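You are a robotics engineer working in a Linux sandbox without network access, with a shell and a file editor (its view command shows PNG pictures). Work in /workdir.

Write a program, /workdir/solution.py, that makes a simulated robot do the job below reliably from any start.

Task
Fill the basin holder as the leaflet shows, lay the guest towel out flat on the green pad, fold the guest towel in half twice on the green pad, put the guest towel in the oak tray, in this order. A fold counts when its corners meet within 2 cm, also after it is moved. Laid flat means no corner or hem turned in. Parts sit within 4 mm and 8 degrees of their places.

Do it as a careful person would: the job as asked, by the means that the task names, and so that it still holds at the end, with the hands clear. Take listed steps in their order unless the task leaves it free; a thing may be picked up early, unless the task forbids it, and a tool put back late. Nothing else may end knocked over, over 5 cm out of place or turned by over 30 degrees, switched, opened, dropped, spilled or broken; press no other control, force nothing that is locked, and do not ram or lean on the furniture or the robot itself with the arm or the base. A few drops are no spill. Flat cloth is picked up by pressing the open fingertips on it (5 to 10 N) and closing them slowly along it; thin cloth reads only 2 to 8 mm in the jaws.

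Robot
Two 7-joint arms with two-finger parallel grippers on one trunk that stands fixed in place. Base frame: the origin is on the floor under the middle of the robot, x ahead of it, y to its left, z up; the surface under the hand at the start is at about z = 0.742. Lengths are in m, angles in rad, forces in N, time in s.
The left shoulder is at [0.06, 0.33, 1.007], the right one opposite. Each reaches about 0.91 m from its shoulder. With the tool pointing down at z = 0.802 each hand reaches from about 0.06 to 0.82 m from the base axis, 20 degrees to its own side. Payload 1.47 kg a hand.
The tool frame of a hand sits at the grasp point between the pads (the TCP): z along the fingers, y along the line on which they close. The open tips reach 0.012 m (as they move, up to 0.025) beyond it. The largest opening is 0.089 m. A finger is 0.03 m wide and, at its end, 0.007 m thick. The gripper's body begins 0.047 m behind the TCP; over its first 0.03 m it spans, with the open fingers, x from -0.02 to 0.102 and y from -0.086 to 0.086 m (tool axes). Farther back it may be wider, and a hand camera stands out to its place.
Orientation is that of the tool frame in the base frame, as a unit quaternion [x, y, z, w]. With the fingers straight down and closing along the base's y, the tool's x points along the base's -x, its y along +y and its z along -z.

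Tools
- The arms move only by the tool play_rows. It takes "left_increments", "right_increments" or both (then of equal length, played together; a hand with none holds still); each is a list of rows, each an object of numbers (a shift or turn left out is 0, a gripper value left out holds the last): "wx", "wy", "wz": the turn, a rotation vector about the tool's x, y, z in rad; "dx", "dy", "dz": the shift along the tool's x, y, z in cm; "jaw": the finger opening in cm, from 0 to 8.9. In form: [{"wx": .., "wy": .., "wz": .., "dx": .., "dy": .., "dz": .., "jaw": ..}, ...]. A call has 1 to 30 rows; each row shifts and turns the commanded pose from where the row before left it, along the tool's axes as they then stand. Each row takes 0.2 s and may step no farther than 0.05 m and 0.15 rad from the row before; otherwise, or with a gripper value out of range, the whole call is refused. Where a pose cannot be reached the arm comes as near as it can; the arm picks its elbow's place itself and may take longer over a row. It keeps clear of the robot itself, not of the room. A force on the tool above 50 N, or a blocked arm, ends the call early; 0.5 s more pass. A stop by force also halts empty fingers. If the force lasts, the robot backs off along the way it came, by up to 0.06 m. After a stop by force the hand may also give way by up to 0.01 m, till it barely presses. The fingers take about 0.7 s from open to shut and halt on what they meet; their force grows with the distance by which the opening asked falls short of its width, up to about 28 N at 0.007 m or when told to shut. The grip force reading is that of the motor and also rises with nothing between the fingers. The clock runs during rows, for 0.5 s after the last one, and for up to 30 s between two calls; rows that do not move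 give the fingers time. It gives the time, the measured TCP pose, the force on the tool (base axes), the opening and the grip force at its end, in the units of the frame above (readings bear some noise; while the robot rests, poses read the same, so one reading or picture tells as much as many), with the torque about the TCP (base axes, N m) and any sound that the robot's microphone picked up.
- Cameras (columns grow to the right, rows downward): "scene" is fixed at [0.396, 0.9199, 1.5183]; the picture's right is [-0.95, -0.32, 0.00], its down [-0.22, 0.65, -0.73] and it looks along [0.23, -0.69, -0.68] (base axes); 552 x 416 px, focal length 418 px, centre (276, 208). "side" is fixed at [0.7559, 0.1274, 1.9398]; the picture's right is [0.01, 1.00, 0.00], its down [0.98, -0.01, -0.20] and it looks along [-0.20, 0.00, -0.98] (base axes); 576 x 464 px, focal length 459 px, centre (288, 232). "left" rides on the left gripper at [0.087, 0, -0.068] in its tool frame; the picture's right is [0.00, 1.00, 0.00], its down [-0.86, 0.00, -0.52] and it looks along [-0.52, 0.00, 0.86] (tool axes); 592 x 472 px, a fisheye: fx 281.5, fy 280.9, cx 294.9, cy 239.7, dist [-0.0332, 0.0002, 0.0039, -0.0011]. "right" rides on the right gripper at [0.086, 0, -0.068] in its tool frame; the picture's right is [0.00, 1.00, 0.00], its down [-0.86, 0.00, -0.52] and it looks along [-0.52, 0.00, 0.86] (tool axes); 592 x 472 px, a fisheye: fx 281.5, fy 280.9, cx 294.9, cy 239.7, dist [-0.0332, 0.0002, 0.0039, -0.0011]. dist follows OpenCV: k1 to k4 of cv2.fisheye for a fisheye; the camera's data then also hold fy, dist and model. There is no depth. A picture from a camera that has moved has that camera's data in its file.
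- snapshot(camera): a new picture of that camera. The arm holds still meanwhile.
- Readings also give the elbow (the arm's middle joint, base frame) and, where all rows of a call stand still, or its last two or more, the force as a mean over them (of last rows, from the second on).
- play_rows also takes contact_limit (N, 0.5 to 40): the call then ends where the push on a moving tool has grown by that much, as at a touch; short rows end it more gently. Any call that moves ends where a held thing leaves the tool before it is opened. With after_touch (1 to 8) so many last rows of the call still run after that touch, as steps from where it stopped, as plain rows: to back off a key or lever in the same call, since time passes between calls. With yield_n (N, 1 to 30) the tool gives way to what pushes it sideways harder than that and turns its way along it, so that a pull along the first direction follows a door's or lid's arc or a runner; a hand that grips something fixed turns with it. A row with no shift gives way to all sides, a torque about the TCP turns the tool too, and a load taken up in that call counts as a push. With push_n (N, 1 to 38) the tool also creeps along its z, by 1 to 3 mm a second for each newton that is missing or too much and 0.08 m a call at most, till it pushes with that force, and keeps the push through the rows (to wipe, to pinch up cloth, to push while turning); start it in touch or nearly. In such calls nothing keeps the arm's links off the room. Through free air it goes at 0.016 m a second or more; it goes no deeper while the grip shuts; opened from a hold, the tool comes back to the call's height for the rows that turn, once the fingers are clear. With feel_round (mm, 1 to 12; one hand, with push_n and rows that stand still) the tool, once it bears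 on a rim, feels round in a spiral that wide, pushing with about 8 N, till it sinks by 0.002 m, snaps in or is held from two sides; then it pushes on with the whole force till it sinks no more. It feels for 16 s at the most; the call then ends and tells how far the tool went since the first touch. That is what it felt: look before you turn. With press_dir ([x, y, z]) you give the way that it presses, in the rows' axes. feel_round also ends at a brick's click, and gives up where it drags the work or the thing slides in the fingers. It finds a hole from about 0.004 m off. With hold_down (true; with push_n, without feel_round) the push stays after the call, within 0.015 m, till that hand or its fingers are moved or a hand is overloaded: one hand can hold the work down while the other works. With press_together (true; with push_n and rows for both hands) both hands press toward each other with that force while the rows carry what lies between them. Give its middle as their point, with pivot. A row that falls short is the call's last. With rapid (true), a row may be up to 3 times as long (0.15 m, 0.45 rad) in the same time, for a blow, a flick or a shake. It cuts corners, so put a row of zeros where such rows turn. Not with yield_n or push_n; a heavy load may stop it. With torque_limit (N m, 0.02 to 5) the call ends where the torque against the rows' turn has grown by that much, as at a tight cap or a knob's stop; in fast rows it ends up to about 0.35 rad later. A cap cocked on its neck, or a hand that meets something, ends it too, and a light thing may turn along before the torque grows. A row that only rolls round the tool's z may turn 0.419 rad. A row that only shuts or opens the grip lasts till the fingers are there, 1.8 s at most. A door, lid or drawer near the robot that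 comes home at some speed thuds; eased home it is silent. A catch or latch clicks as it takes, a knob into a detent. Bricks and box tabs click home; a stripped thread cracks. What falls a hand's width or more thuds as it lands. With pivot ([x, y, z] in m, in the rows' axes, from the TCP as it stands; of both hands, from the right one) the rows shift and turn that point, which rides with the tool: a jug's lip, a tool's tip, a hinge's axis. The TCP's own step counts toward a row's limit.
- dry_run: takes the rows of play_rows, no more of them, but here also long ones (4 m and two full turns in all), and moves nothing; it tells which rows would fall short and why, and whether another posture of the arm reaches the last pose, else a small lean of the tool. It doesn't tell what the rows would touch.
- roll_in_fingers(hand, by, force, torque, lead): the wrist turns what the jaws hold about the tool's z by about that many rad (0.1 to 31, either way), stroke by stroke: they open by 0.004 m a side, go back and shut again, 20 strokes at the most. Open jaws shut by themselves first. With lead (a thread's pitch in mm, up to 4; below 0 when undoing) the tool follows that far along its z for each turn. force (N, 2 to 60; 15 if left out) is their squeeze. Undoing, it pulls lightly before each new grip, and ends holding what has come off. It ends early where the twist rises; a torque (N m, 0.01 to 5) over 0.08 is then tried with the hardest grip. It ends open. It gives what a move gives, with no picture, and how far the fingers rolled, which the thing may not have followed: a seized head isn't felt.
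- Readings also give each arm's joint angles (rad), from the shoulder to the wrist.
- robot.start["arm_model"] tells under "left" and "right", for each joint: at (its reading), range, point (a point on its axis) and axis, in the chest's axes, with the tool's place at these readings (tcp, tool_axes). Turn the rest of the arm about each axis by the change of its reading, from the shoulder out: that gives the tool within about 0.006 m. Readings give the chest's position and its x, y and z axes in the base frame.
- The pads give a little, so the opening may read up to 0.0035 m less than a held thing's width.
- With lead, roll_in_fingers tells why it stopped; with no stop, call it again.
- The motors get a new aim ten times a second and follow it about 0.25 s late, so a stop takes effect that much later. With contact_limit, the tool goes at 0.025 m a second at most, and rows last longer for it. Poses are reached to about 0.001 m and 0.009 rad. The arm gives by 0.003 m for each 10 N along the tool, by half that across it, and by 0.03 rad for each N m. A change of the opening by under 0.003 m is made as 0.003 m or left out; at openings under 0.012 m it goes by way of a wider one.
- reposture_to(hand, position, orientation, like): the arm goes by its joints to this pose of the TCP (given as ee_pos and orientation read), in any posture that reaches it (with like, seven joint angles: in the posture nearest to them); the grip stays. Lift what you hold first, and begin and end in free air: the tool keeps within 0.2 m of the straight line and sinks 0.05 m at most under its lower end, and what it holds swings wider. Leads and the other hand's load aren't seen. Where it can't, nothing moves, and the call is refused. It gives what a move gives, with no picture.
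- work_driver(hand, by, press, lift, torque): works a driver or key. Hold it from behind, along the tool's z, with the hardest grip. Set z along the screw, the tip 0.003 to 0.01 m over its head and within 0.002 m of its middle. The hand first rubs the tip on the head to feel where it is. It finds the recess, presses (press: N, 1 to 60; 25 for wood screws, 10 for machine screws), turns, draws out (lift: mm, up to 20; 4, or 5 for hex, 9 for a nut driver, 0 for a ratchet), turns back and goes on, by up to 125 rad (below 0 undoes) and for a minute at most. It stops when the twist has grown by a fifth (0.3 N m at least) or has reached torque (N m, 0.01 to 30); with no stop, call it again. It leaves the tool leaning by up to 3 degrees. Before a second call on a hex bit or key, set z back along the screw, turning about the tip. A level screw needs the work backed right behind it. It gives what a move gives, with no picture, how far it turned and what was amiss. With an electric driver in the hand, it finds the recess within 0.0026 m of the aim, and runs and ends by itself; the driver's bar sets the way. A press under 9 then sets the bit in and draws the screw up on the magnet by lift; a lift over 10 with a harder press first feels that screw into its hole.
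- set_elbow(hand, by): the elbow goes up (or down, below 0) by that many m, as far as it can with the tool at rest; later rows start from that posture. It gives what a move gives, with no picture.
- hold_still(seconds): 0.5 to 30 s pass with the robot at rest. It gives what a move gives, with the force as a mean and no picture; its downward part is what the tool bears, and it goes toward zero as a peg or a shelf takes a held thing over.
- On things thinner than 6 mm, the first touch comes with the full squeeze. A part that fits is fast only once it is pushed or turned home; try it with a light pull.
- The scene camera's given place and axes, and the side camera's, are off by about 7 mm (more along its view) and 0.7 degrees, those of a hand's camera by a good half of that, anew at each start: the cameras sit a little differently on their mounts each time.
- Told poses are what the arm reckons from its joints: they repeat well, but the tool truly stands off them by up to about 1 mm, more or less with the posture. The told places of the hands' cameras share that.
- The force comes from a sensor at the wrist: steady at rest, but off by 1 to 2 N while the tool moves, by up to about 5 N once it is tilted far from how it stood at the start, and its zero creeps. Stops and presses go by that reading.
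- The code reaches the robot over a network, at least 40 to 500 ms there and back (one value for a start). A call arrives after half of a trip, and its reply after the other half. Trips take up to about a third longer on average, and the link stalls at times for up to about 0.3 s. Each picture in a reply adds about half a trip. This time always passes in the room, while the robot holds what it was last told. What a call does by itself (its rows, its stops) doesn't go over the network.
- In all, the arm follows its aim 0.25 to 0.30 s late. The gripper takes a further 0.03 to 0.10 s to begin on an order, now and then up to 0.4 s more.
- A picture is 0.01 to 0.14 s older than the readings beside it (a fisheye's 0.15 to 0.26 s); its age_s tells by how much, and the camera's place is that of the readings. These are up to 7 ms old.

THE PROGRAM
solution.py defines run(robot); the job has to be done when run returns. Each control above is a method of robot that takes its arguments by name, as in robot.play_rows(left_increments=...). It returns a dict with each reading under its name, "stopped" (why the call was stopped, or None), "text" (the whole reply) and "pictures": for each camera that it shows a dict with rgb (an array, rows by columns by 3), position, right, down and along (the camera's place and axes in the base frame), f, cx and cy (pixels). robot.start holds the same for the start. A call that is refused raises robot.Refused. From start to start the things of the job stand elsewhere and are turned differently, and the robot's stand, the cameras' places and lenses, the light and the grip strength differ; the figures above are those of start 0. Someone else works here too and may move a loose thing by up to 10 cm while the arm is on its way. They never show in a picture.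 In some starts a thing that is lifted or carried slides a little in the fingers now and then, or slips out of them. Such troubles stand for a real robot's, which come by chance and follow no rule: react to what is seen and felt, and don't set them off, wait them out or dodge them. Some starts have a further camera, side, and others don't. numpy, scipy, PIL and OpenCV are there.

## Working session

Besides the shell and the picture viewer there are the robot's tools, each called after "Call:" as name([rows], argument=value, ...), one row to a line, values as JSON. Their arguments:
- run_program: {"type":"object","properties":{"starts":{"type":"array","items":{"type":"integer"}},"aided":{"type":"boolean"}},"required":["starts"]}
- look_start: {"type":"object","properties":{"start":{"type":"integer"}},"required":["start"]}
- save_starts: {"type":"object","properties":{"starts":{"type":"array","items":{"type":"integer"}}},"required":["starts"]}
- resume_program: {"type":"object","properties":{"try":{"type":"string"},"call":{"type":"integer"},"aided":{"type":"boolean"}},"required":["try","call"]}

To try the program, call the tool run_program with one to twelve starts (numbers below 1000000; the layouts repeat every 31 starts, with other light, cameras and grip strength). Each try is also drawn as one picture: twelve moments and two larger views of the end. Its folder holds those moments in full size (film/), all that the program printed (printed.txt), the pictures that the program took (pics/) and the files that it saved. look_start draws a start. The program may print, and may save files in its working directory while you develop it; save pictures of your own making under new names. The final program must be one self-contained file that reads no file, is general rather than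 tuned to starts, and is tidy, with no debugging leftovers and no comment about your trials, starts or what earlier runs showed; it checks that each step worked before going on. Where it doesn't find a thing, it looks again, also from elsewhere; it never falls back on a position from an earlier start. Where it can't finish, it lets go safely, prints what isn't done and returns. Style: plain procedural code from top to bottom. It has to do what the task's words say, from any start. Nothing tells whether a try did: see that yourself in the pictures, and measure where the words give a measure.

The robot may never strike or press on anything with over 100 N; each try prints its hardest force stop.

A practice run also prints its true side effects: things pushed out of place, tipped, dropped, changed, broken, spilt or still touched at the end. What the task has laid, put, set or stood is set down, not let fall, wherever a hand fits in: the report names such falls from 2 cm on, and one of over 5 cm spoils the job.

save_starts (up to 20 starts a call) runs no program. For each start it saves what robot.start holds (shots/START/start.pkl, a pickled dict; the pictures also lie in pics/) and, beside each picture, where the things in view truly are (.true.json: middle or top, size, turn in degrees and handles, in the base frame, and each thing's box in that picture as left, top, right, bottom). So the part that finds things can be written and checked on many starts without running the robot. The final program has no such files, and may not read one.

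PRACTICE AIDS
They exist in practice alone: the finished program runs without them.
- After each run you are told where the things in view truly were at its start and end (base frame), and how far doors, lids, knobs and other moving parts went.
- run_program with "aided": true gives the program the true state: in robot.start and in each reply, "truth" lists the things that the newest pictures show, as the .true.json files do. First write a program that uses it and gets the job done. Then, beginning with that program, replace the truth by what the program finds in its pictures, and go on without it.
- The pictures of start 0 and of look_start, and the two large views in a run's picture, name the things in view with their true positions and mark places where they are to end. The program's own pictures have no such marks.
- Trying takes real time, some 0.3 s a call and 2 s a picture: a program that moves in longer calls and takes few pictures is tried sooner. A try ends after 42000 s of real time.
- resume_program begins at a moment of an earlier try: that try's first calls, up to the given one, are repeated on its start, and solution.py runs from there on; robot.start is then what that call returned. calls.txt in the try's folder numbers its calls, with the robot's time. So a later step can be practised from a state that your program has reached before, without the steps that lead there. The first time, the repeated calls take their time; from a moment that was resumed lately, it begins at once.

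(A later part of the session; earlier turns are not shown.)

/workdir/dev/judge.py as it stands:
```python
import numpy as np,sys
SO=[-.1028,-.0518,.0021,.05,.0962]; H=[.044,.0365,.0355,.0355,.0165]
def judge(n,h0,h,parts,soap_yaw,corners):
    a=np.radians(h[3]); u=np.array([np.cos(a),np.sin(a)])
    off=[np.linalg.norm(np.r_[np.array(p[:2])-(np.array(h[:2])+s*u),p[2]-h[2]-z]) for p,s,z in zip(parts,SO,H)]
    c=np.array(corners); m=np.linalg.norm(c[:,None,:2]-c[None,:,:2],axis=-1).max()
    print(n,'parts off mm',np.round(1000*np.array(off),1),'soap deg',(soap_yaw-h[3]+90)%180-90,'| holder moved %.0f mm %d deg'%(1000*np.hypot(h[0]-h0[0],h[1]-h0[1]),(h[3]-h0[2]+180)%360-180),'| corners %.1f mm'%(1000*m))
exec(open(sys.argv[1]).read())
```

Call:
run_program(starts=[311,330,333,336,315,319,340,317,322,334,323,313])

```text
start 311: the program ran to its end; ended at 479 s after 244 calls; force stops 0; side effects: none; picture: runs/027_start311/film.png
truly, at the start (base frame, m): basin holder middle [0.63, 0.32, 0.755], turned 174.0 degrees; toothbrush tube middle [0.857, 0.379, 0.79], turned -126.0 degrees; tooth beaker middle [0.556, 0.471, 0.783], turned -85.0 degrees; mouthwash bottle middle [0.7, 0.47, 0.782], turned -135.0 degrees; hand cream bottle middle [0.476, 0.45, 0.782], turned -165.0 degrees; wrapped soap middle [0.637, 0.478, 0.762], turned 85.0 degrees; guest towel middle [0.626, -0.018, 0.764], its own corners [[0.511, -0.042, 0.745], [0.615, -0.096, 0.745], [0.759, -0.117, 0.745], [0.531, -0.035, 0.787]], 26% lying open; green pad top [0.678, 0.0, 0.742], turned -90.0 degrees; towel tray top [0.638, -0.39, 0.746], turned -90.0 degrees; oak tray middle [0.638, -0.39, 0.754], turned -90.0 degrees
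truly, at the end (base frame, m): basin holder middle [0.633, 0.312, 0.755], turned 171.0 degrees; toothbrush tube middle [0.735, 0.295, 0.798], turned -39.0 degrees; tooth beaker middle [0.685, 0.304, 0.791], turned -102.0 degrees; mouthwash bottle middle [0.631, 0.312, 0.789], turned -165.0 degrees; hand cream bottle middle [0.584, 0.319, 0.789], turned -180.0 degrees; wrapped soap middle [0.538, 0.326, 0.77], turned -9.0 degrees; guest towel middle [0.633, -0.393, 0.757], its own corners [[0.736, -0.326, 0.749], [0.739, -0.327, 0.754], [0.749, -0.34, 0.759], [0.733, -0.337, 0.767]], 28% lying open; green pad top [0.678, 0.0, 0.742], turned -90.0 degrees; towel tray top [0.638, -0.39, 0.746], turned -90.0 degrees; oak tray middle [0.638, -0.39, 0.754], turned -90.0 degrees
Trying again, as a move was cut short: stopped in row 10 (left hand): the held thing left the tool; the commanded pose is now the measured one
All done.

start 330: the program ran to its end; ended at 2097 s after 961 calls; force stops 0; side effects: none; picture: runs/027_start330/film.png
truly, at the start (base frame, m): basin holder middle [0.598, 0.315, 0.757], turned 15.0 degrees; toothbrush tube middle [0.638, 0.453, 0.79], turned -104.0 degrees; tooth beaker middle [0.692, 0.594, 0.783], turned 15.0 degrees; mouthwash bottle middle [0.517, 0.599, 0.782], turned -99.0 degrees; hand cream bottle middle [0.561, 0.465, 0.782], turned 51.0 degrees; wrapped soap middle [0.71, 0.483, 0.762], turned 104.0 degrees; guest towel middle [0.72, 0.039, 0.766], its own corners [[0.606, 0.023, 0.745], [0.708, -0.039, 0.746], [0.874, -0.02, 0.752], [0.627, 0.03, 0.809]], 23% lying open; green pad top [0.678, 0.05, 0.742], turned -90.0 degrees; towel tray top [0.638, -0.34, 0.746], turned -90.0 degrees
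truly, at the end (base frame, m): basin holder middle [0.599, 0.317, 0.757], turned 14.0 degrees; toothbrush tube middle [0.499, 0.292, 0.8], turned -120.0 degrees; tooth beaker middle [0.549, 0.305, 0.793], turned -16.0 degrees; mouthwash bottle middle [0.602, 0.318, 0.791], turned -114.0 degrees; hand cream bottle middle [0.648, 0.33, 0.791], turned 34.0 degrees; wrapped soap middle [0.692, 0.341, 0.772], turned -167.0 degrees; guest towel middle [0.468, -0.326, 0.755], its own corners [[0.557, -0.268, 0.754], [0.553, -0.259, 0.749], [0.565, -0.266, 0.764], [0.569, -0.264, 0.758]], 22% lying open; green pad top [0.678, 0.05, 0.742], turned -90.0 degrees; towel tray top [0.636, -0.34, 0.746], turned -90.0 degrees; oak tray middle [0.636, -0.34, 0.754], turned -90.0 degrees
The towel is not right yet, as the folded towel measures 0.173 by 0.153 m
Trying again, as the towel shows no side corner
The towel is not right yet, as a pinch caught no cloth
The towel is not right yet, as the folded towel measures 0.170 by 0.148 m
The towel is not right yet, as the folded towel measures 0.171 by 0.149 m
The towel is not right yet, as the folded towel measures 0.170 by 0.143 m
The towel is not right yet, as the folded towel measures 0.180 by 0.149 m
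Stopping, as the time for the towel has run out
Not done: lay the towel flat, fold the towel twice, put the towel in the tray

start 333: the program ran to its end; ended at 1029 s after 487 calls; force stops 0; side effects: none; picture: runs/027_start333/film.png
truly, at the start (base frame, m): basin holder middle [0.744, 0.213, 0.757], turned -122.0 degrees; toothbrush tube middle [0.757, 0.409, 0.79], turned -102.0 degrees; tooth beaker middle [0.524, 0.329, 0.783], turned -84.0 degrees; mouthwash bottle middle [0.617, 0.431, 0.782], turned 108.0 degrees; hand cream bottle middle [0.522, 0.416, 0.782], turned 158.0 degrees; wrapped soap middle [0.676, 0.39, 0.762], turned -154.0 degrees; guest towel middle [0.674, -0.084, 0.764], its own corners [[0.568, -0.053, 0.745], [0.645, -0.155, 0.746], [0.786, -0.215, 0.745], [0.586, -0.071, 0.809]], 27% lying open; green pad top [0.678, -0.05, 0.742], turned -90.0 degrees; towel tray top [0.638, -0.44, 0.746], turned -90.0 degrees; oak tray middle [0.638, -0.44, 0.754], turned -90.0 degrees
truly, at the end (base frame, m): basin holder middle [0.743, 0.214, 0.757], turned -130.0 degrees; toothbrush tube middle [0.809, 0.293, 0.799], turned -110.0 degrees; tooth beaker middle [0.777, 0.254, 0.792], turned -80.0 degrees; mouthwash bottle middle [0.742, 0.212, 0.791], turned 155.0 degrees; hand cream bottle middle [0.71, 0.177, 0.792], turned 172.0 degrees; wrapped soap middle [0.68, 0.141, 0.774], turned -130.0 degrees; guest towel middle [0.639, -0.452, 0.758], its own corners [[0.733, -0.384, 0.766], [0.752, -0.394, 0.759], [0.744, -0.391, 0.754], [0.743, -0.387, 0.749]], 27% lying open; green pad top [0.678, -0.05, 0.742], turned -90.0 degrees; towel tray top [0.638, -0.437, 0.746], turned -90.0 degrees; oak tray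 middle [0.638, -0.437, 0.754], turned -90.0 degrees
Trying again, as the mouthwash bottle is not seen in its socket
All done.

start 336: the program ran to its end; ended at 510 s after 251 calls; force stops 0; side effects: none; picture: runs/027_start336/film.png
truly, at the start (base frame, m): basin holder middle [0.576, 0.256, 0.755], turned 4.0 degrees; toothbrush tube middle [0.692, 0.352, 0.79], turned -60.0 degrees; tooth beaker middle [0.613, 0.442, 0.783], turned 42.0 degrees; mouthwash bottle middle [0.769, 0.254, 0.782], turned 46.0 degrees; hand cream bottle middle [0.596, 0.351, 0.782], turned -32.0 degrees; wrapped soap middle [0.831, 0.373, 0.762], turned 86.0 degrees; guest towel middle [0.665, -0.075, 0.764], its own corners [[0.568, -0.132, 0.745], [0.661, -0.153, 0.751], [0.811, -0.154, 0.747], [0.582, -0.108, 0.798]], 27% lying open; green pad top [0.678, -0.05, 0.742], turned -90.0 degrees; towel tray top [0.638, -0.44, 0.746], turned -90.0 degrees
truly, at the end (base frame, m): basin holder middle [0.572, 0.254, 0.755], turned 1.0 degrees; toothbrush tube middle [0.469, 0.253, 0.798], turned -79.0 degrees; tooth beaker middle [0.52, 0.254, 0.791], turned 10.0 degrees; mouthwash bottle middle [0.575, 0.254, 0.789], turned 46.0 degrees; hand cream bottle middle [0.623, 0.255, 0.789], turned -47.0 degrees; wrapped soap middle [0.668, 0.254, 0.77], turned -179.0 degrees; guest towel middle [0.653, -0.452, 0.758], its own corners [[0.756, -0.387, 0.749], [0.764, -0.394, 0.754], [0.762, -0.396, 0.76], [0.753, -0.393, 0.766]], 26% lying open; towel tray top [0.638, -0.44, 0.746], turned -90.0 degrees; oak tray middle [0.638, -0.44, 0.754], turned -90.0 degrees
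All done.

start 315: the program ran to its end; ended at 1078 s after 493 calls; force stops 0; side effects: none; picture: runs/027_start315/film.png
truly, at the start (base frame, m): basin holder middle [0.614, 0.315, 0.757], turned -107.0 degrees; toothbrush tube middle [0.745, 0.398, 0.79], turned -115.0 degrees; tooth beaker middle [0.471, 0.467, 0.783], turned 91.0 degrees; mouthwash bottle middle [0.785, 0.525, 0.782], turned 133.0 degrees; hand cream bottle middle [0.499, 0.555, 0.782], turned 148.0 degrees; wrapped soap middle [0.578, 0.498, 0.762], turned -104.0 degrees; guest towel middle [0.673, 0.01, 0.764], its own corners [[0.566, 0.027, 0.745], [0.639, -0.059, 0.747], [0.787, -0.114, 0.745], [0.582, 0.019, 0.803]], 26% lying open; green pad top [0.628, 0.05, 0.742], turned -90.0 degrees; towel tray top [0.588, -0.34, 0.746], turned -90.0 degrees; oak tray middle [0.588, -0.34, 0.754], turned -90.0 degrees
truly, at the end (base frame, m): basin holder middle [0.614, 0.315, 0.757], turned -114.0 degrees; toothbrush tube middle [0.656, 0.409, 0.798], turned -137.0 degrees; tooth beaker middle [0.635, 0.363, 0.792], turned -6.0 degrees; mouthwash bottle middle [0.614, 0.313, 0.791], turned -171.0 degrees; hand cream bottle middle [0.594, 0.269, 0.792], turned -175.0 degrees; wrapped soap middle [0.575, 0.228, 0.774], turned 66.0 degrees; guest towel middle [0.576, -0.352, 0.758], its own corners [[0.687, -0.304, 0.76], [0.682, -0.289, 0.763], [0.682, -0.296, 0.749], [0.684, -0.299, 0.756]], 27% lying open; green pad top [0.628, 0.05, 0.742], turned -90.0 degrees; towel tray top [0.588, -0.34, 0.746], turned -90.0 degrees; oak tray middle [0.588, -0.34, 0.754], turned -90.0 degrees
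Trying again, as the hand cream bottle is not seen in its socket
Trying again, as a move was cut short: stopped in row 7 (left hand): the held thing left the tool; the commanded pose is now the measured one
Trying again, as a move was cut short: stopped in row 4 (left hand): the held thing left the tool; the commanded pose is now the measured one
Trying again, as the wrapped soap is not seen in its socket
The towel is not right yet, as the folded towel's corners are 0.019 m apart
Trying again, as the towel's top layer could not be pinched
All done.

start 319: the program ran to its end; ended at 701 s after 362 calls; force stops 0; side effects: none; picture: runs/027_start319/film.png
truly, at the start (base frame, m): basin holder middle [0.5, 0.264, 0.757], turned 123.0 degrees; toothbrush tube middle [0.625, 0.421, 0.79], turned -63.0 degrees; tooth beaker middle [0.349, 0.56, 0.783], turned -66.0 degrees; mouthwash bottle middle [0.559, 0.491, 0.782], turned 5.0 degrees; hand cream bottle middle [0.454, 0.49, 0.782], turned -164.0 degrees; wrapped soap middle [0.64, 0.348, 0.762], turned 43.0 degrees; guest towel middle [0.58, 0.021, 0.765], its own corners [[0.476, -0.04, 0.745], [0.575, -0.056, 0.751], [0.727, -0.049, 0.749], [0.499, -0.013, 0.798]], 26% lying open; green pad top [0.528, 0.0, 0.742], turned -90.0 degrees; towel tray top [0.488, -0.39, 0.746], turned -90.0 degrees
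truly, at the end (base frame, m): basin holder middle [0.5, 0.265, 0.757], turned 123.0 degrees; toothbrush tube middle [0.556, 0.179, 0.801], turned -48.0 degrees; tooth beaker middle [0.528, 0.222, 0.793], turned -128.0 degrees; mouthwash bottle middle [0.5, 0.267, 0.791], turned 110.0 degrees; hand cream bottle middle [0.473, 0.307, 0.791], turned 149.0 degrees; wrapped soap middle [0.447, 0.345, 0.771], turned -57.0 degrees; guest towel middle [0.488, -0.401, 0.758], its own corners [[0.585, -0.336, 0.768], [0.603, -0.343, 0.758], [0.592, -0.345, 0.754], [0.594, -0.34, 0.749]], 27% lying open; green pad top [0.528, 0.0, 0.742], turned -90.0 degrees; towel tray top [0.488, -0.39, 0.746], turned -90.0 degrees; oak tray middle [0.488, -0.39, 0.754], turned -90.0 degrees; basin set leaflet middle [0.81, 0.558, 0.873], turned -91.0 degrees
Trying again, as the toothbrush tube is not seen in its socket
The towel is not right yet, as the folded towel's corners are 0.027 m apart
All done.

start 340: the program ran to its end; ended at 509 s after 271 calls; force stops 0; side effects: none; picture: runs/027_start340/film.png
truly, at the start (base frame, m): basin holder middle [0.605, 0.271, 0.757], turned -83.0 degrees; toothbrush tube middle [0.734, 0.407, 0.79], turned -104.0 degrees; tooth beaker middle [0.477, 0.481, 0.783], turned -72.0 degrees; mouthwash bottle middle [0.716, 0.458, 0.782], turned 43.0 degrees; hand cream bottle middle [0.439, 0.334, 0.782], turned -77.0 degrees; wrapped soap middle [0.716, 0.349, 0.762], turned -58.0 degrees; guest towel middle [0.588, -0.029, 0.762], its own corners [[0.482, -0.019, 0.745], [0.566, -0.093, 0.745], [0.716, -0.153, 0.745], [0.499, -0.037, 0.803]], 28% lying open; green pad top [0.628, 0.0, 0.742], turned -90.0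 degrees; towel tray top [0.588, -0.39, 0.746], turned -90.0 degrees
truly, at the end (base frame, m): basin holder middle [0.603, 0.272, 0.757], turned -78.0 degrees; toothbrush tube middle [0.582, 0.374, 0.798], turned -42.0 degrees; tooth beaker middle [0.593, 0.323, 0.792], turned -129.0 degrees; mouthwash bottle middle [0.604, 0.27, 0.791], turned -58.0 degrees; hand cream bottle middle [0.614, 0.223, 0.792], turned 3.0 degrees; wrapped soap middle [0.623, 0.179, 0.774], turned 102.0 degrees; guest towel middle [0.587, -0.385, 0.758], its own corners [[0.691, -0.321, 0.749], [0.696, -0.327, 0.754], [0.699, -0.33, 0.76], [0.692, -0.332, 0.766]], 26% lying open; green pad top [0.628, 0.0, 0.742], turned -90.0 degrees; towel tray top [0.588, -0.39, 0.746], turned -90.0 degrees; oak tray middle [0.588, -0.39, 0.754], turned -90.0 degrees
Trying again, as the wrapped soap is not seen in its socket
All done.

start 317: the program ran to its end; ended at 563 s after 273 calls; force stops 0; side effects: none; picture: runs/027_start317/film.png
truly, at the start (base frame, m): basin holder middle [0.497, 0.174, 0.757], turned 147.0 degrees; toothbrush tube middle [0.805, 0.271, 0.79], turned -103.0 degrees; tooth beaker middle [0.445, 0.364, 0.783], turned 31.0 degrees; mouthwash bottle middle [0.717, 0.212, 0.782], turned -84.0 degrees; hand cream bottle middle [0.524, 0.328, 0.782], turned 145.0 degrees; wrapped soap middle [0.665, 0.377, 0.762], turned -166.0 degrees; guest towel middle [0.54, -0.11, 0.762], its own corners [[0.421, -0.121, 0.745], [0.522, -0.189, 0.745], [0.683, -0.201, 0.754], [0.447, -0.13, 0.801]], 28% lying open; green pad top [0.578, -0.1, 0.742], turned -90.0 degrees; towel tray top [0.538, -0.49, 0.746], turned -90.0 degrees
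truly, at the end (base frame, m): basin holder middle [0.497, 0.175, 0.757], turned 146.0 degrees; toothbrush tube middle [0.583, 0.118, 0.801], turned -45.0 degrees; tooth beaker middle [0.54, 0.147, 0.793], turned 15.0 degrees; mouthwash bottle middle [0.495, 0.177, 0.791], turned -101.0 degrees; hand cream bottle middle [0.455, 0.203, 0.791], turned 130.0 degrees; wrapped soap middle [0.416, 0.228, 0.771], turned 146.0 degrees; guest towel middle [0.508, -0.496, 0.758], its own corners [[0.616, -0.441, 0.749], [0.619, -0.444, 0.754], [0.622, -0.442, 0.759], [0.608, -0.431, 0.763]], 27% lying open; green pad top [0.578, -0.1, 0.742], turned -90.0 degrees; towel tray top [0.538, -0.49, 0.746], turned -90.0 degrees; oak tray middle [0.538, -0.49, 0.754], turned -90.0 degrees
Trying again, as a move was cut short: stopped in row 7 (left hand): the held thing left the tool; the commanded pose is now the measured one
All done.

start 322: the program ran to its end; ended at 982 s after 477 calls; force stops 0; side effects: none; picture: runs/027_start322/film.png
truly, at the start (base frame, m): basin holder middle [0.549, 0.236, 0.757], turned 132.0 degrees; toothbrush tube middle [0.695, 0.258, 0.79], turned -83.0 degrees; tooth beaker middle [0.483, 0.469, 0.783], turned 72.0 degrees; mouthwash bottle middle [0.766, 0.441, 0.782], turned 124.0 degrees; hand cream bottle middle [0.614, 0.451, 0.782], turned 138.0 degrees; wrapped soap middle [0.79, 0.297, 0.762], turned -175.0 degrees; guest towel middle [0.655, -0.099, 0.764], its own corners [[0.549, -0.135, 0.745], [0.646, -0.173, 0.745], [0.799, -0.183, 0.745], [0.56, -0.123, 0.788]], 27% lying open; green pad top [0.628, -0.05, 0.742], turned -90.0 degrees; towel tray top [0.588, -0.44, 0.746], turned -90.0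 degrees
truly, at the end (base frame, m): basin holder middle [0.55, 0.236, 0.757], turned 133.0 degrees; toothbrush tube middle [0.619, 0.161, 0.801], turned -37.0 degrees; tooth beaker middle [0.585, 0.199, 0.793], turned 41.0 degrees; mouthwash bottle middle [0.548, 0.238, 0.791], turned 63.0 degrees; hand cream bottle middle [0.516, 0.274, 0.791], turned 93.0 degrees; wrapped soap middle [0.484, 0.308, 0.771], turned 132.0 degrees; guest towel middle [0.583, -0.439, 0.758], its own corners [[0.696, -0.386, 0.76], [0.68, -0.378, 0.765], [0.688, -0.376, 0.749], [0.691, -0.379, 0.758]], 26% lying open; green pad top [0.628, -0.05, 0.742], turned -90.0 degrees; towel tray top [0.588, -0.44, 0.746], turned -90.0 degrees; oak tray middle [0.588, -0.44, 0.754], turned -90.0 degrees
Trying again, as reposture_to was refused: it found no way there; nothing moved
The towel is not right yet, as the folded towel's corners are 0.018 m apart
All done.

start 334: the program ran to its end; ended at 464 s after 264 calls; force stops 0; side effects: none; picture: runs/027_start334/film.png
truly, at the start (base frame, m): basin holder middle [0.374, 0.202, 0.756], turned -84.0 degrees; toothbrush tube middle [0.619, 0.286, 0.79], turned -59.0 degrees; tooth beaker middle [0.412, 0.405, 0.783], turned 154.0 degrees; mouthwash bottle middle [0.623, 0.231, 0.782], turned -73.0 degrees; hand cream bottle middle [0.466, 0.283, 0.782], turned -95.0 degrees; wrapped soap middle [0.688, 0.286, 0.762], turned -60.0 degrees; guest towel middle [0.539, -0.164, 0.764], its own corners [[0.427, -0.14, 0.745], [0.513, -0.236, 0.745], [0.67, -0.287, 0.745], [0.446, -0.165, 0.8]], 27% lying open; green pad top [0.528, -0.1, 0.742], turned -90.0 degrees; towel tray top [0.488, -0.49, 0.746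], turned -90.0 degrees; oak tray middle [0.488, -0.49, 0.754], turned -90.0 degrees
truly, at the end (base frame, m): basin holder middle [0.374, 0.201, 0.756], turned -84.0 degrees; toothbrush tube middle [0.364, 0.304, 0.798], turned -135.0 degrees; tooth beaker middle [0.369, 0.253, 0.791], turned 94.0 degrees; mouthwash bottle middle [0.375, 0.199, 0.791], turned -147.0 degrees; hand cream bottle middle [0.38, 0.152, 0.792], turned -26.0 degrees; wrapped soap middle [0.384, 0.106, 0.773], turned 96.0 degrees; guest towel middle [0.485, -0.497, 0.758], its own corners [[0.59, -0.437, 0.749], [0.593, -0.443, 0.753], [0.599, -0.44, 0.758], [0.584, -0.434, 0.766]], 27% lying open; green pad top [0.528, -0.1, 0.742], turned -90.0 degrees; towel tray top [0.488, -0.49, 0.746], turned -90.0 degrees; oak tray middle [0.488, -0.49, 0.754], turned -90.0 degrees
All done.

start 323: the program ran to its end; ended at 606 s after 279 calls; force stops 0; side effects: none; picture: runs/027_start323/film.png
truly, at the start (base frame, m): basin holder middle [0.563, 0.431, 0.755], turned -172.0 degrees; toothbrush tube middle [0.713, 0.548, 0.79], turned -65.0 degrees; tooth beaker middle [0.808, 0.38, 0.783], turned -133.0 degrees; mouthwash bottle middle [0.425, 0.547, 0.782], turned -13.0 degrees; hand cream bottle middle [0.595, 0.564, 0.782], turned -95.0 degrees; wrapped soap middle [0.644, 0.538, 0.762], turned 164.0 degrees; guest towel middle [0.645, 0.107, 0.763], its own corners [[0.529, 0.129, 0.745], [0.616, 0.033, 0.746], [0.756, -0.021, 0.745], [0.547, 0.109, 0.793]], 27% lying open; towel tray top [0.588, -0.29, 0.746], turned -90.0 degrees; oak tray middle [0.588, -0.29, 0.754], turned -90.0 degrees
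truly, at the end (base frame, m): basin holder middle [0.56, 0.437, 0.755], turned -175.0 degrees; toothbrush tube middle [0.663, 0.446, 0.798], turned 22.0 degrees; tooth beaker middle [0.611, 0.441, 0.791], turned -119.0 degrees; mouthwash bottle middle [0.558, 0.437, 0.789], turned -41.0 degrees; hand cream bottle middle [0.51, 0.433, 0.789], turned -95.0 degrees; wrapped soap middle [0.463, 0.428, 0.77], turned -175.0 degrees; guest towel middle [0.578, -0.298, 0.758], its own corners [[0.679, -0.233, 0.749], [0.683, -0.241, 0.754], [0.686, -0.238, 0.76], [0.68, -0.236, 0.765]], 26% lying open; green pad top [0.628, 0.1, 0.742], turned -90.0 degrees; towel tray top [0.588, -0.29, 0.746], turned -90.0 degrees; oak tray middle [0.588, -0.29, 0.754], turned -90.0 degrees
All done.

start 313: the program ran to its end; ended at 449 s after 226 calls; force stops 0; side effects: none; picture: runs/027_start313/film.png
truly, at the start (base frame, m): basin holder middle [0.633, 0.54, 0.755], turned -75.0 degrees; toothbrush tube middle [0.74, 0.346, 0.79], turned -95.0 degrees; tooth beaker middle [0.805, 0.383, 0.783], turned -81.0 degrees; mouthwash bottle middle [0.481, 0.598, 0.782], turned -58.0 degrees; hand cream bottle middle [0.492, 0.515, 0.782], turned 172.0 degrees; wrapped soap middle [0.494, 0.384, 0.762], turned 156.0 degrees; guest towel middle [0.576, 0.003, 0.764], its own corners [[0.483, -0.06, 0.745], [0.587, -0.07, 0.749], [0.727, -0.05, 0.749], [0.512, -0.042, 0.802]], 26% lying open; green pad top [0.628, 0.05, 0.742], turned -90.0 degrees; towel tray top [0.588, -0.34, 0.746], turned -90.0 degrees; oak tray middle [0.588, -0.34, 0.754], turned -90.0 degrees
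truly, at the end (base frame, m): basin holder middle [0.633, 0.539, 0.755], turned -75.0 degrees; toothbrush tube middle [0.607, 0.639, 0.798], turned -82.0 degrees; tooth beaker middle [0.62, 0.59, 0.791], turned -1.0 degrees; mouthwash bottle middle [0.633, 0.536, 0.789], turned -163.0 degrees; hand cream bottle middle [0.646, 0.491, 0.789], turned -128.0 degrees; wrapped soap middle [0.658, 0.446, 0.77], turned -74.0 degrees; guest towel middle [0.593, -0.339, 0.758], its own corners [[0.7, -0.286, 0.749], [0.705, -0.287, 0.755], [0.707, -0.29, 0.759], [0.7, -0.286, 0.766]], 26% lying open; green pad top [0.628, 0.05, 0.742], turned -90.0 degrees; towel tray top [0.588, -0.34, 0.746], turned -90.0 degrees; oak tray middle [0.588, -0.34, 0.754], turned -90.0 degrees
All done.
```

```bash
cd /workdir; cat > dev/r027.txt <<'E'
judge(311,(.63,.32,174),(.633,.312,.755,171),[(.735,.295,.798),(.685,.304,.791),(.631,.312,.789),(.584,.319,.789),(.538,.326,.77)],-9,[[0.736,-0.326,0.749],[0.739,-0.327,0.754],[0.749,-0.34,0.759],[0.733,-0.337,0.767]])
judge(330,(.598,.315,15),(.599,.317,.757,14),[(.499,.292,.8),(.549,.305,.793),(.602,.318,.791),(.648,.33,.791),(.692,.341,.772)],-167,[[0.557,-0.268,0.754],[0.553,-0.259,0.749],[0.565,-0.266,0.764],[0.569,-0.264,0.758]])
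judge(333,(.744,.213,-122),(.743,.214,.757,-130),[(.809,.293,.799),(.777,.254,.792),(.742,.212,.791),(.71,.177,.792),(.68,.141,.774)],-130,[[0.733,-0.384,0.766],[0.752,-0.394,0.759],[0.744,-0.391,0.754],[0.743,-0.387,0.749]])
judge(336,(.576,.256,4),(.572,.254,.755,1),[(.469,.253,.798),(.52,.254,.791),(.575,.254,.789),(.623,.255,.789),(.668,.254,.77)],-179,[[0.756,-0.387,0.749],[0.764,-0.394,0.754],[0.762,-0.396,0.76],[0.753,-0.393,0.766]])
judge(315,(.614,.315,-107),(.614,.315,.757,-114),[(.656,.409,.798),(.635,.363,.792),(.614,.313,.791),(.594,.269,.792),(.575,.228,.774)],66,[[0.687,-0.304,0.76],[0.682,-0.289,0.763],[0.682,-0.296,0.749],[0.684,-0.299,0.756]])
judge(319,(.5,.264,123),(.5,.265,.757,123),[(.556,.179,.801),(.528,.222,.793),(.5,.267,.791),(.473,.307,.791),(.447,.345,.771)],-57,[[0.585,-0.336,0.768],[0.603,-0.343,0.758],[0.592,-0.345,0.754],[0.594,-0.34,0.749]])
judge(340,(.605,.271,-83),(.603,.272,.757,-78),[(.582,.374,.798),(.593,.323,.792),(.604,.27,.791),(.614,.223,.792),(.623,.179,.774)],102,[[0.691,-0.321,0.749],[0.696,-0.327,0.754],[0.699,-0.33,0.76],[0.692,-0.332,0.766]])
judge(317,(.497,.174,147),(.497,.175,.757,146),[(.583,.118,.801),(.54,.147,.793),(.495,.177,.791),(.455,.203,.791),(.416,.228,.771)],146,[[0.616,-0.441,0.749],[0.619,-0.444,0.754],[0.622,-0.442,0.759],[0.608,-0.431,0.763]])
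judge(322,(.549,.236,132),(.55,.236,.757,133),[(.619,.161,.801),(.585,.199,.793),(.548,.238,.791),(.516,.274,.791),(.484,.308,.771)],132,[[0.696,-0.386,0.76],[0.68,-0.378,0.765],[0.688,-0.376,0.749],[0.691,-0.379,0.758]])
judge(334,(.374,.202,-84),(.374,.201,.756,-84),[(.364,.304,.798),(.369,.253,.791),(.375,.199,.791),(.38,.152,.792),(.384,.106,.773)],96,[[0.59,-0.437,0.749],[0.593,-0.443,0.753],[0.599,-0.44,0.758],[0.584,-0.434,0.766]])
judge(323,(.563,.431,-172),(.56,.437,.755,-175),[(.663,.446,.798),(.611,.441,.791),(.558,.437,.789),(.51,.433,.789),(.463,.428,.77)],-175,[[0.679,-0.233,0.749],[0.683,-0.241,0.754],[0.686,-0.238,0.76],[0.68,-0.236,0.765]])
judge(313,(.633,.54,-75),(.633,.539,.755,-75),[(.607,.639,.798),(.62,.59,.791),(.633,.536,.789),(.646,.491,.789),(.658,.446,.77)],-74,[[0.7,-0.286,0.749],[0.705,-0.287,0.755],[0.707,-0.29,0.759],[0.7,-0.286,0.766]])
E
python3 dev/judge.py dev/r027.txt
python3 - <<'E'
import numpy as np
def judge(n,h0,h,p,s,c):
    c=np.array(c); print(n,'3D max %.1f'%(1000*np.linalg.norm(c[:,None]-c[None],axis=-1).max()))
exec(open('/workdir/dev/r026.txt').read());exec(open('/workdir/dev/r027.txt').read())
E
```

```text
311 parts off mm [1.4 1.  1.5 1.8 1.8] soap deg 0 | holder moved 9 mm -3 deg | corners 19.1 mm
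330 parts off mm [1.  0.8 1.8 1.8 1.7] soap deg -1 | holder moved 2 mm -1 deg | corners 16.8 mm
333 parts off mm [2.  1.7 1.6 1.6 1.4] soap deg 0 | holder moved 1 mm -8 deg | corners 21.5 mm
336 parts off mm [1.3 1.1 1.7 1.8 2.3] soap deg 0 | holder moved 4 mm -3 deg | corners 11.0 mm
315 parts off mm [3.  1.6 1.7 0.7 1. ] soap deg 0 | holder moved 0 mm -7 deg | corners 15.8 mm
319 parts off mm [0.2 0.7 1.9 1.5 2.7] soap deg 0 | holder moved 1 mm 0 deg | corners 19.3 mm
340 parts off mm [3.4 1.7 1.6 0.8 1.2] soap deg 0 | holder moved 2 mm 5 deg | corners 12.0 mm
317 parts off mm [0.9 1.1 1.7 1.6 2.9] soap deg 0 | holder moved 1 mm -1 deg | corners 17.8 mm
322 parts off mm [1.1 1.1 1.7 2.1 3. ] soap deg -1 | holder moved 1 mm 1 deg | corners 17.9 mm
334 parts off mm [2.3 1.6 0.9 1.2 0.8] soap deg 0 | holder moved 1 mm 0 deg | corners 16.2 mm
323 parts off mm [1.2 0.9 1.5 1.6 2. ] soap deg 0 | holder moved 7 mm -3 deg | corners 8.9 mm
313 parts off mm [1.4 1.2 1.9 1.5 1.5] soap deg 1 | holder moved 1 mm 0 deg | corners 8.1 mm
316 3D max 19.3
321 3D max 22.6
324 3D max 20.0
332 3D max 18.3
337 3D max 17.5
338 3D max 16.6
310 3D max 20.5
312 3D max 16.8
314 3D max 17.1
320 3D max 19.8
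325 3D max 17.8
327 3D max 18.5
311 3D max 21.6
330 3D max 20.4
333 3D max 22.6
336 3D max 18.3
315 3D max 16.1
319 3D max 21.7
340 3D max 20.3
317 3D max 19.3
322 3D max 18.6
334 3D max 18.3
323 3D max 16.3
313 3D max 17.0
```

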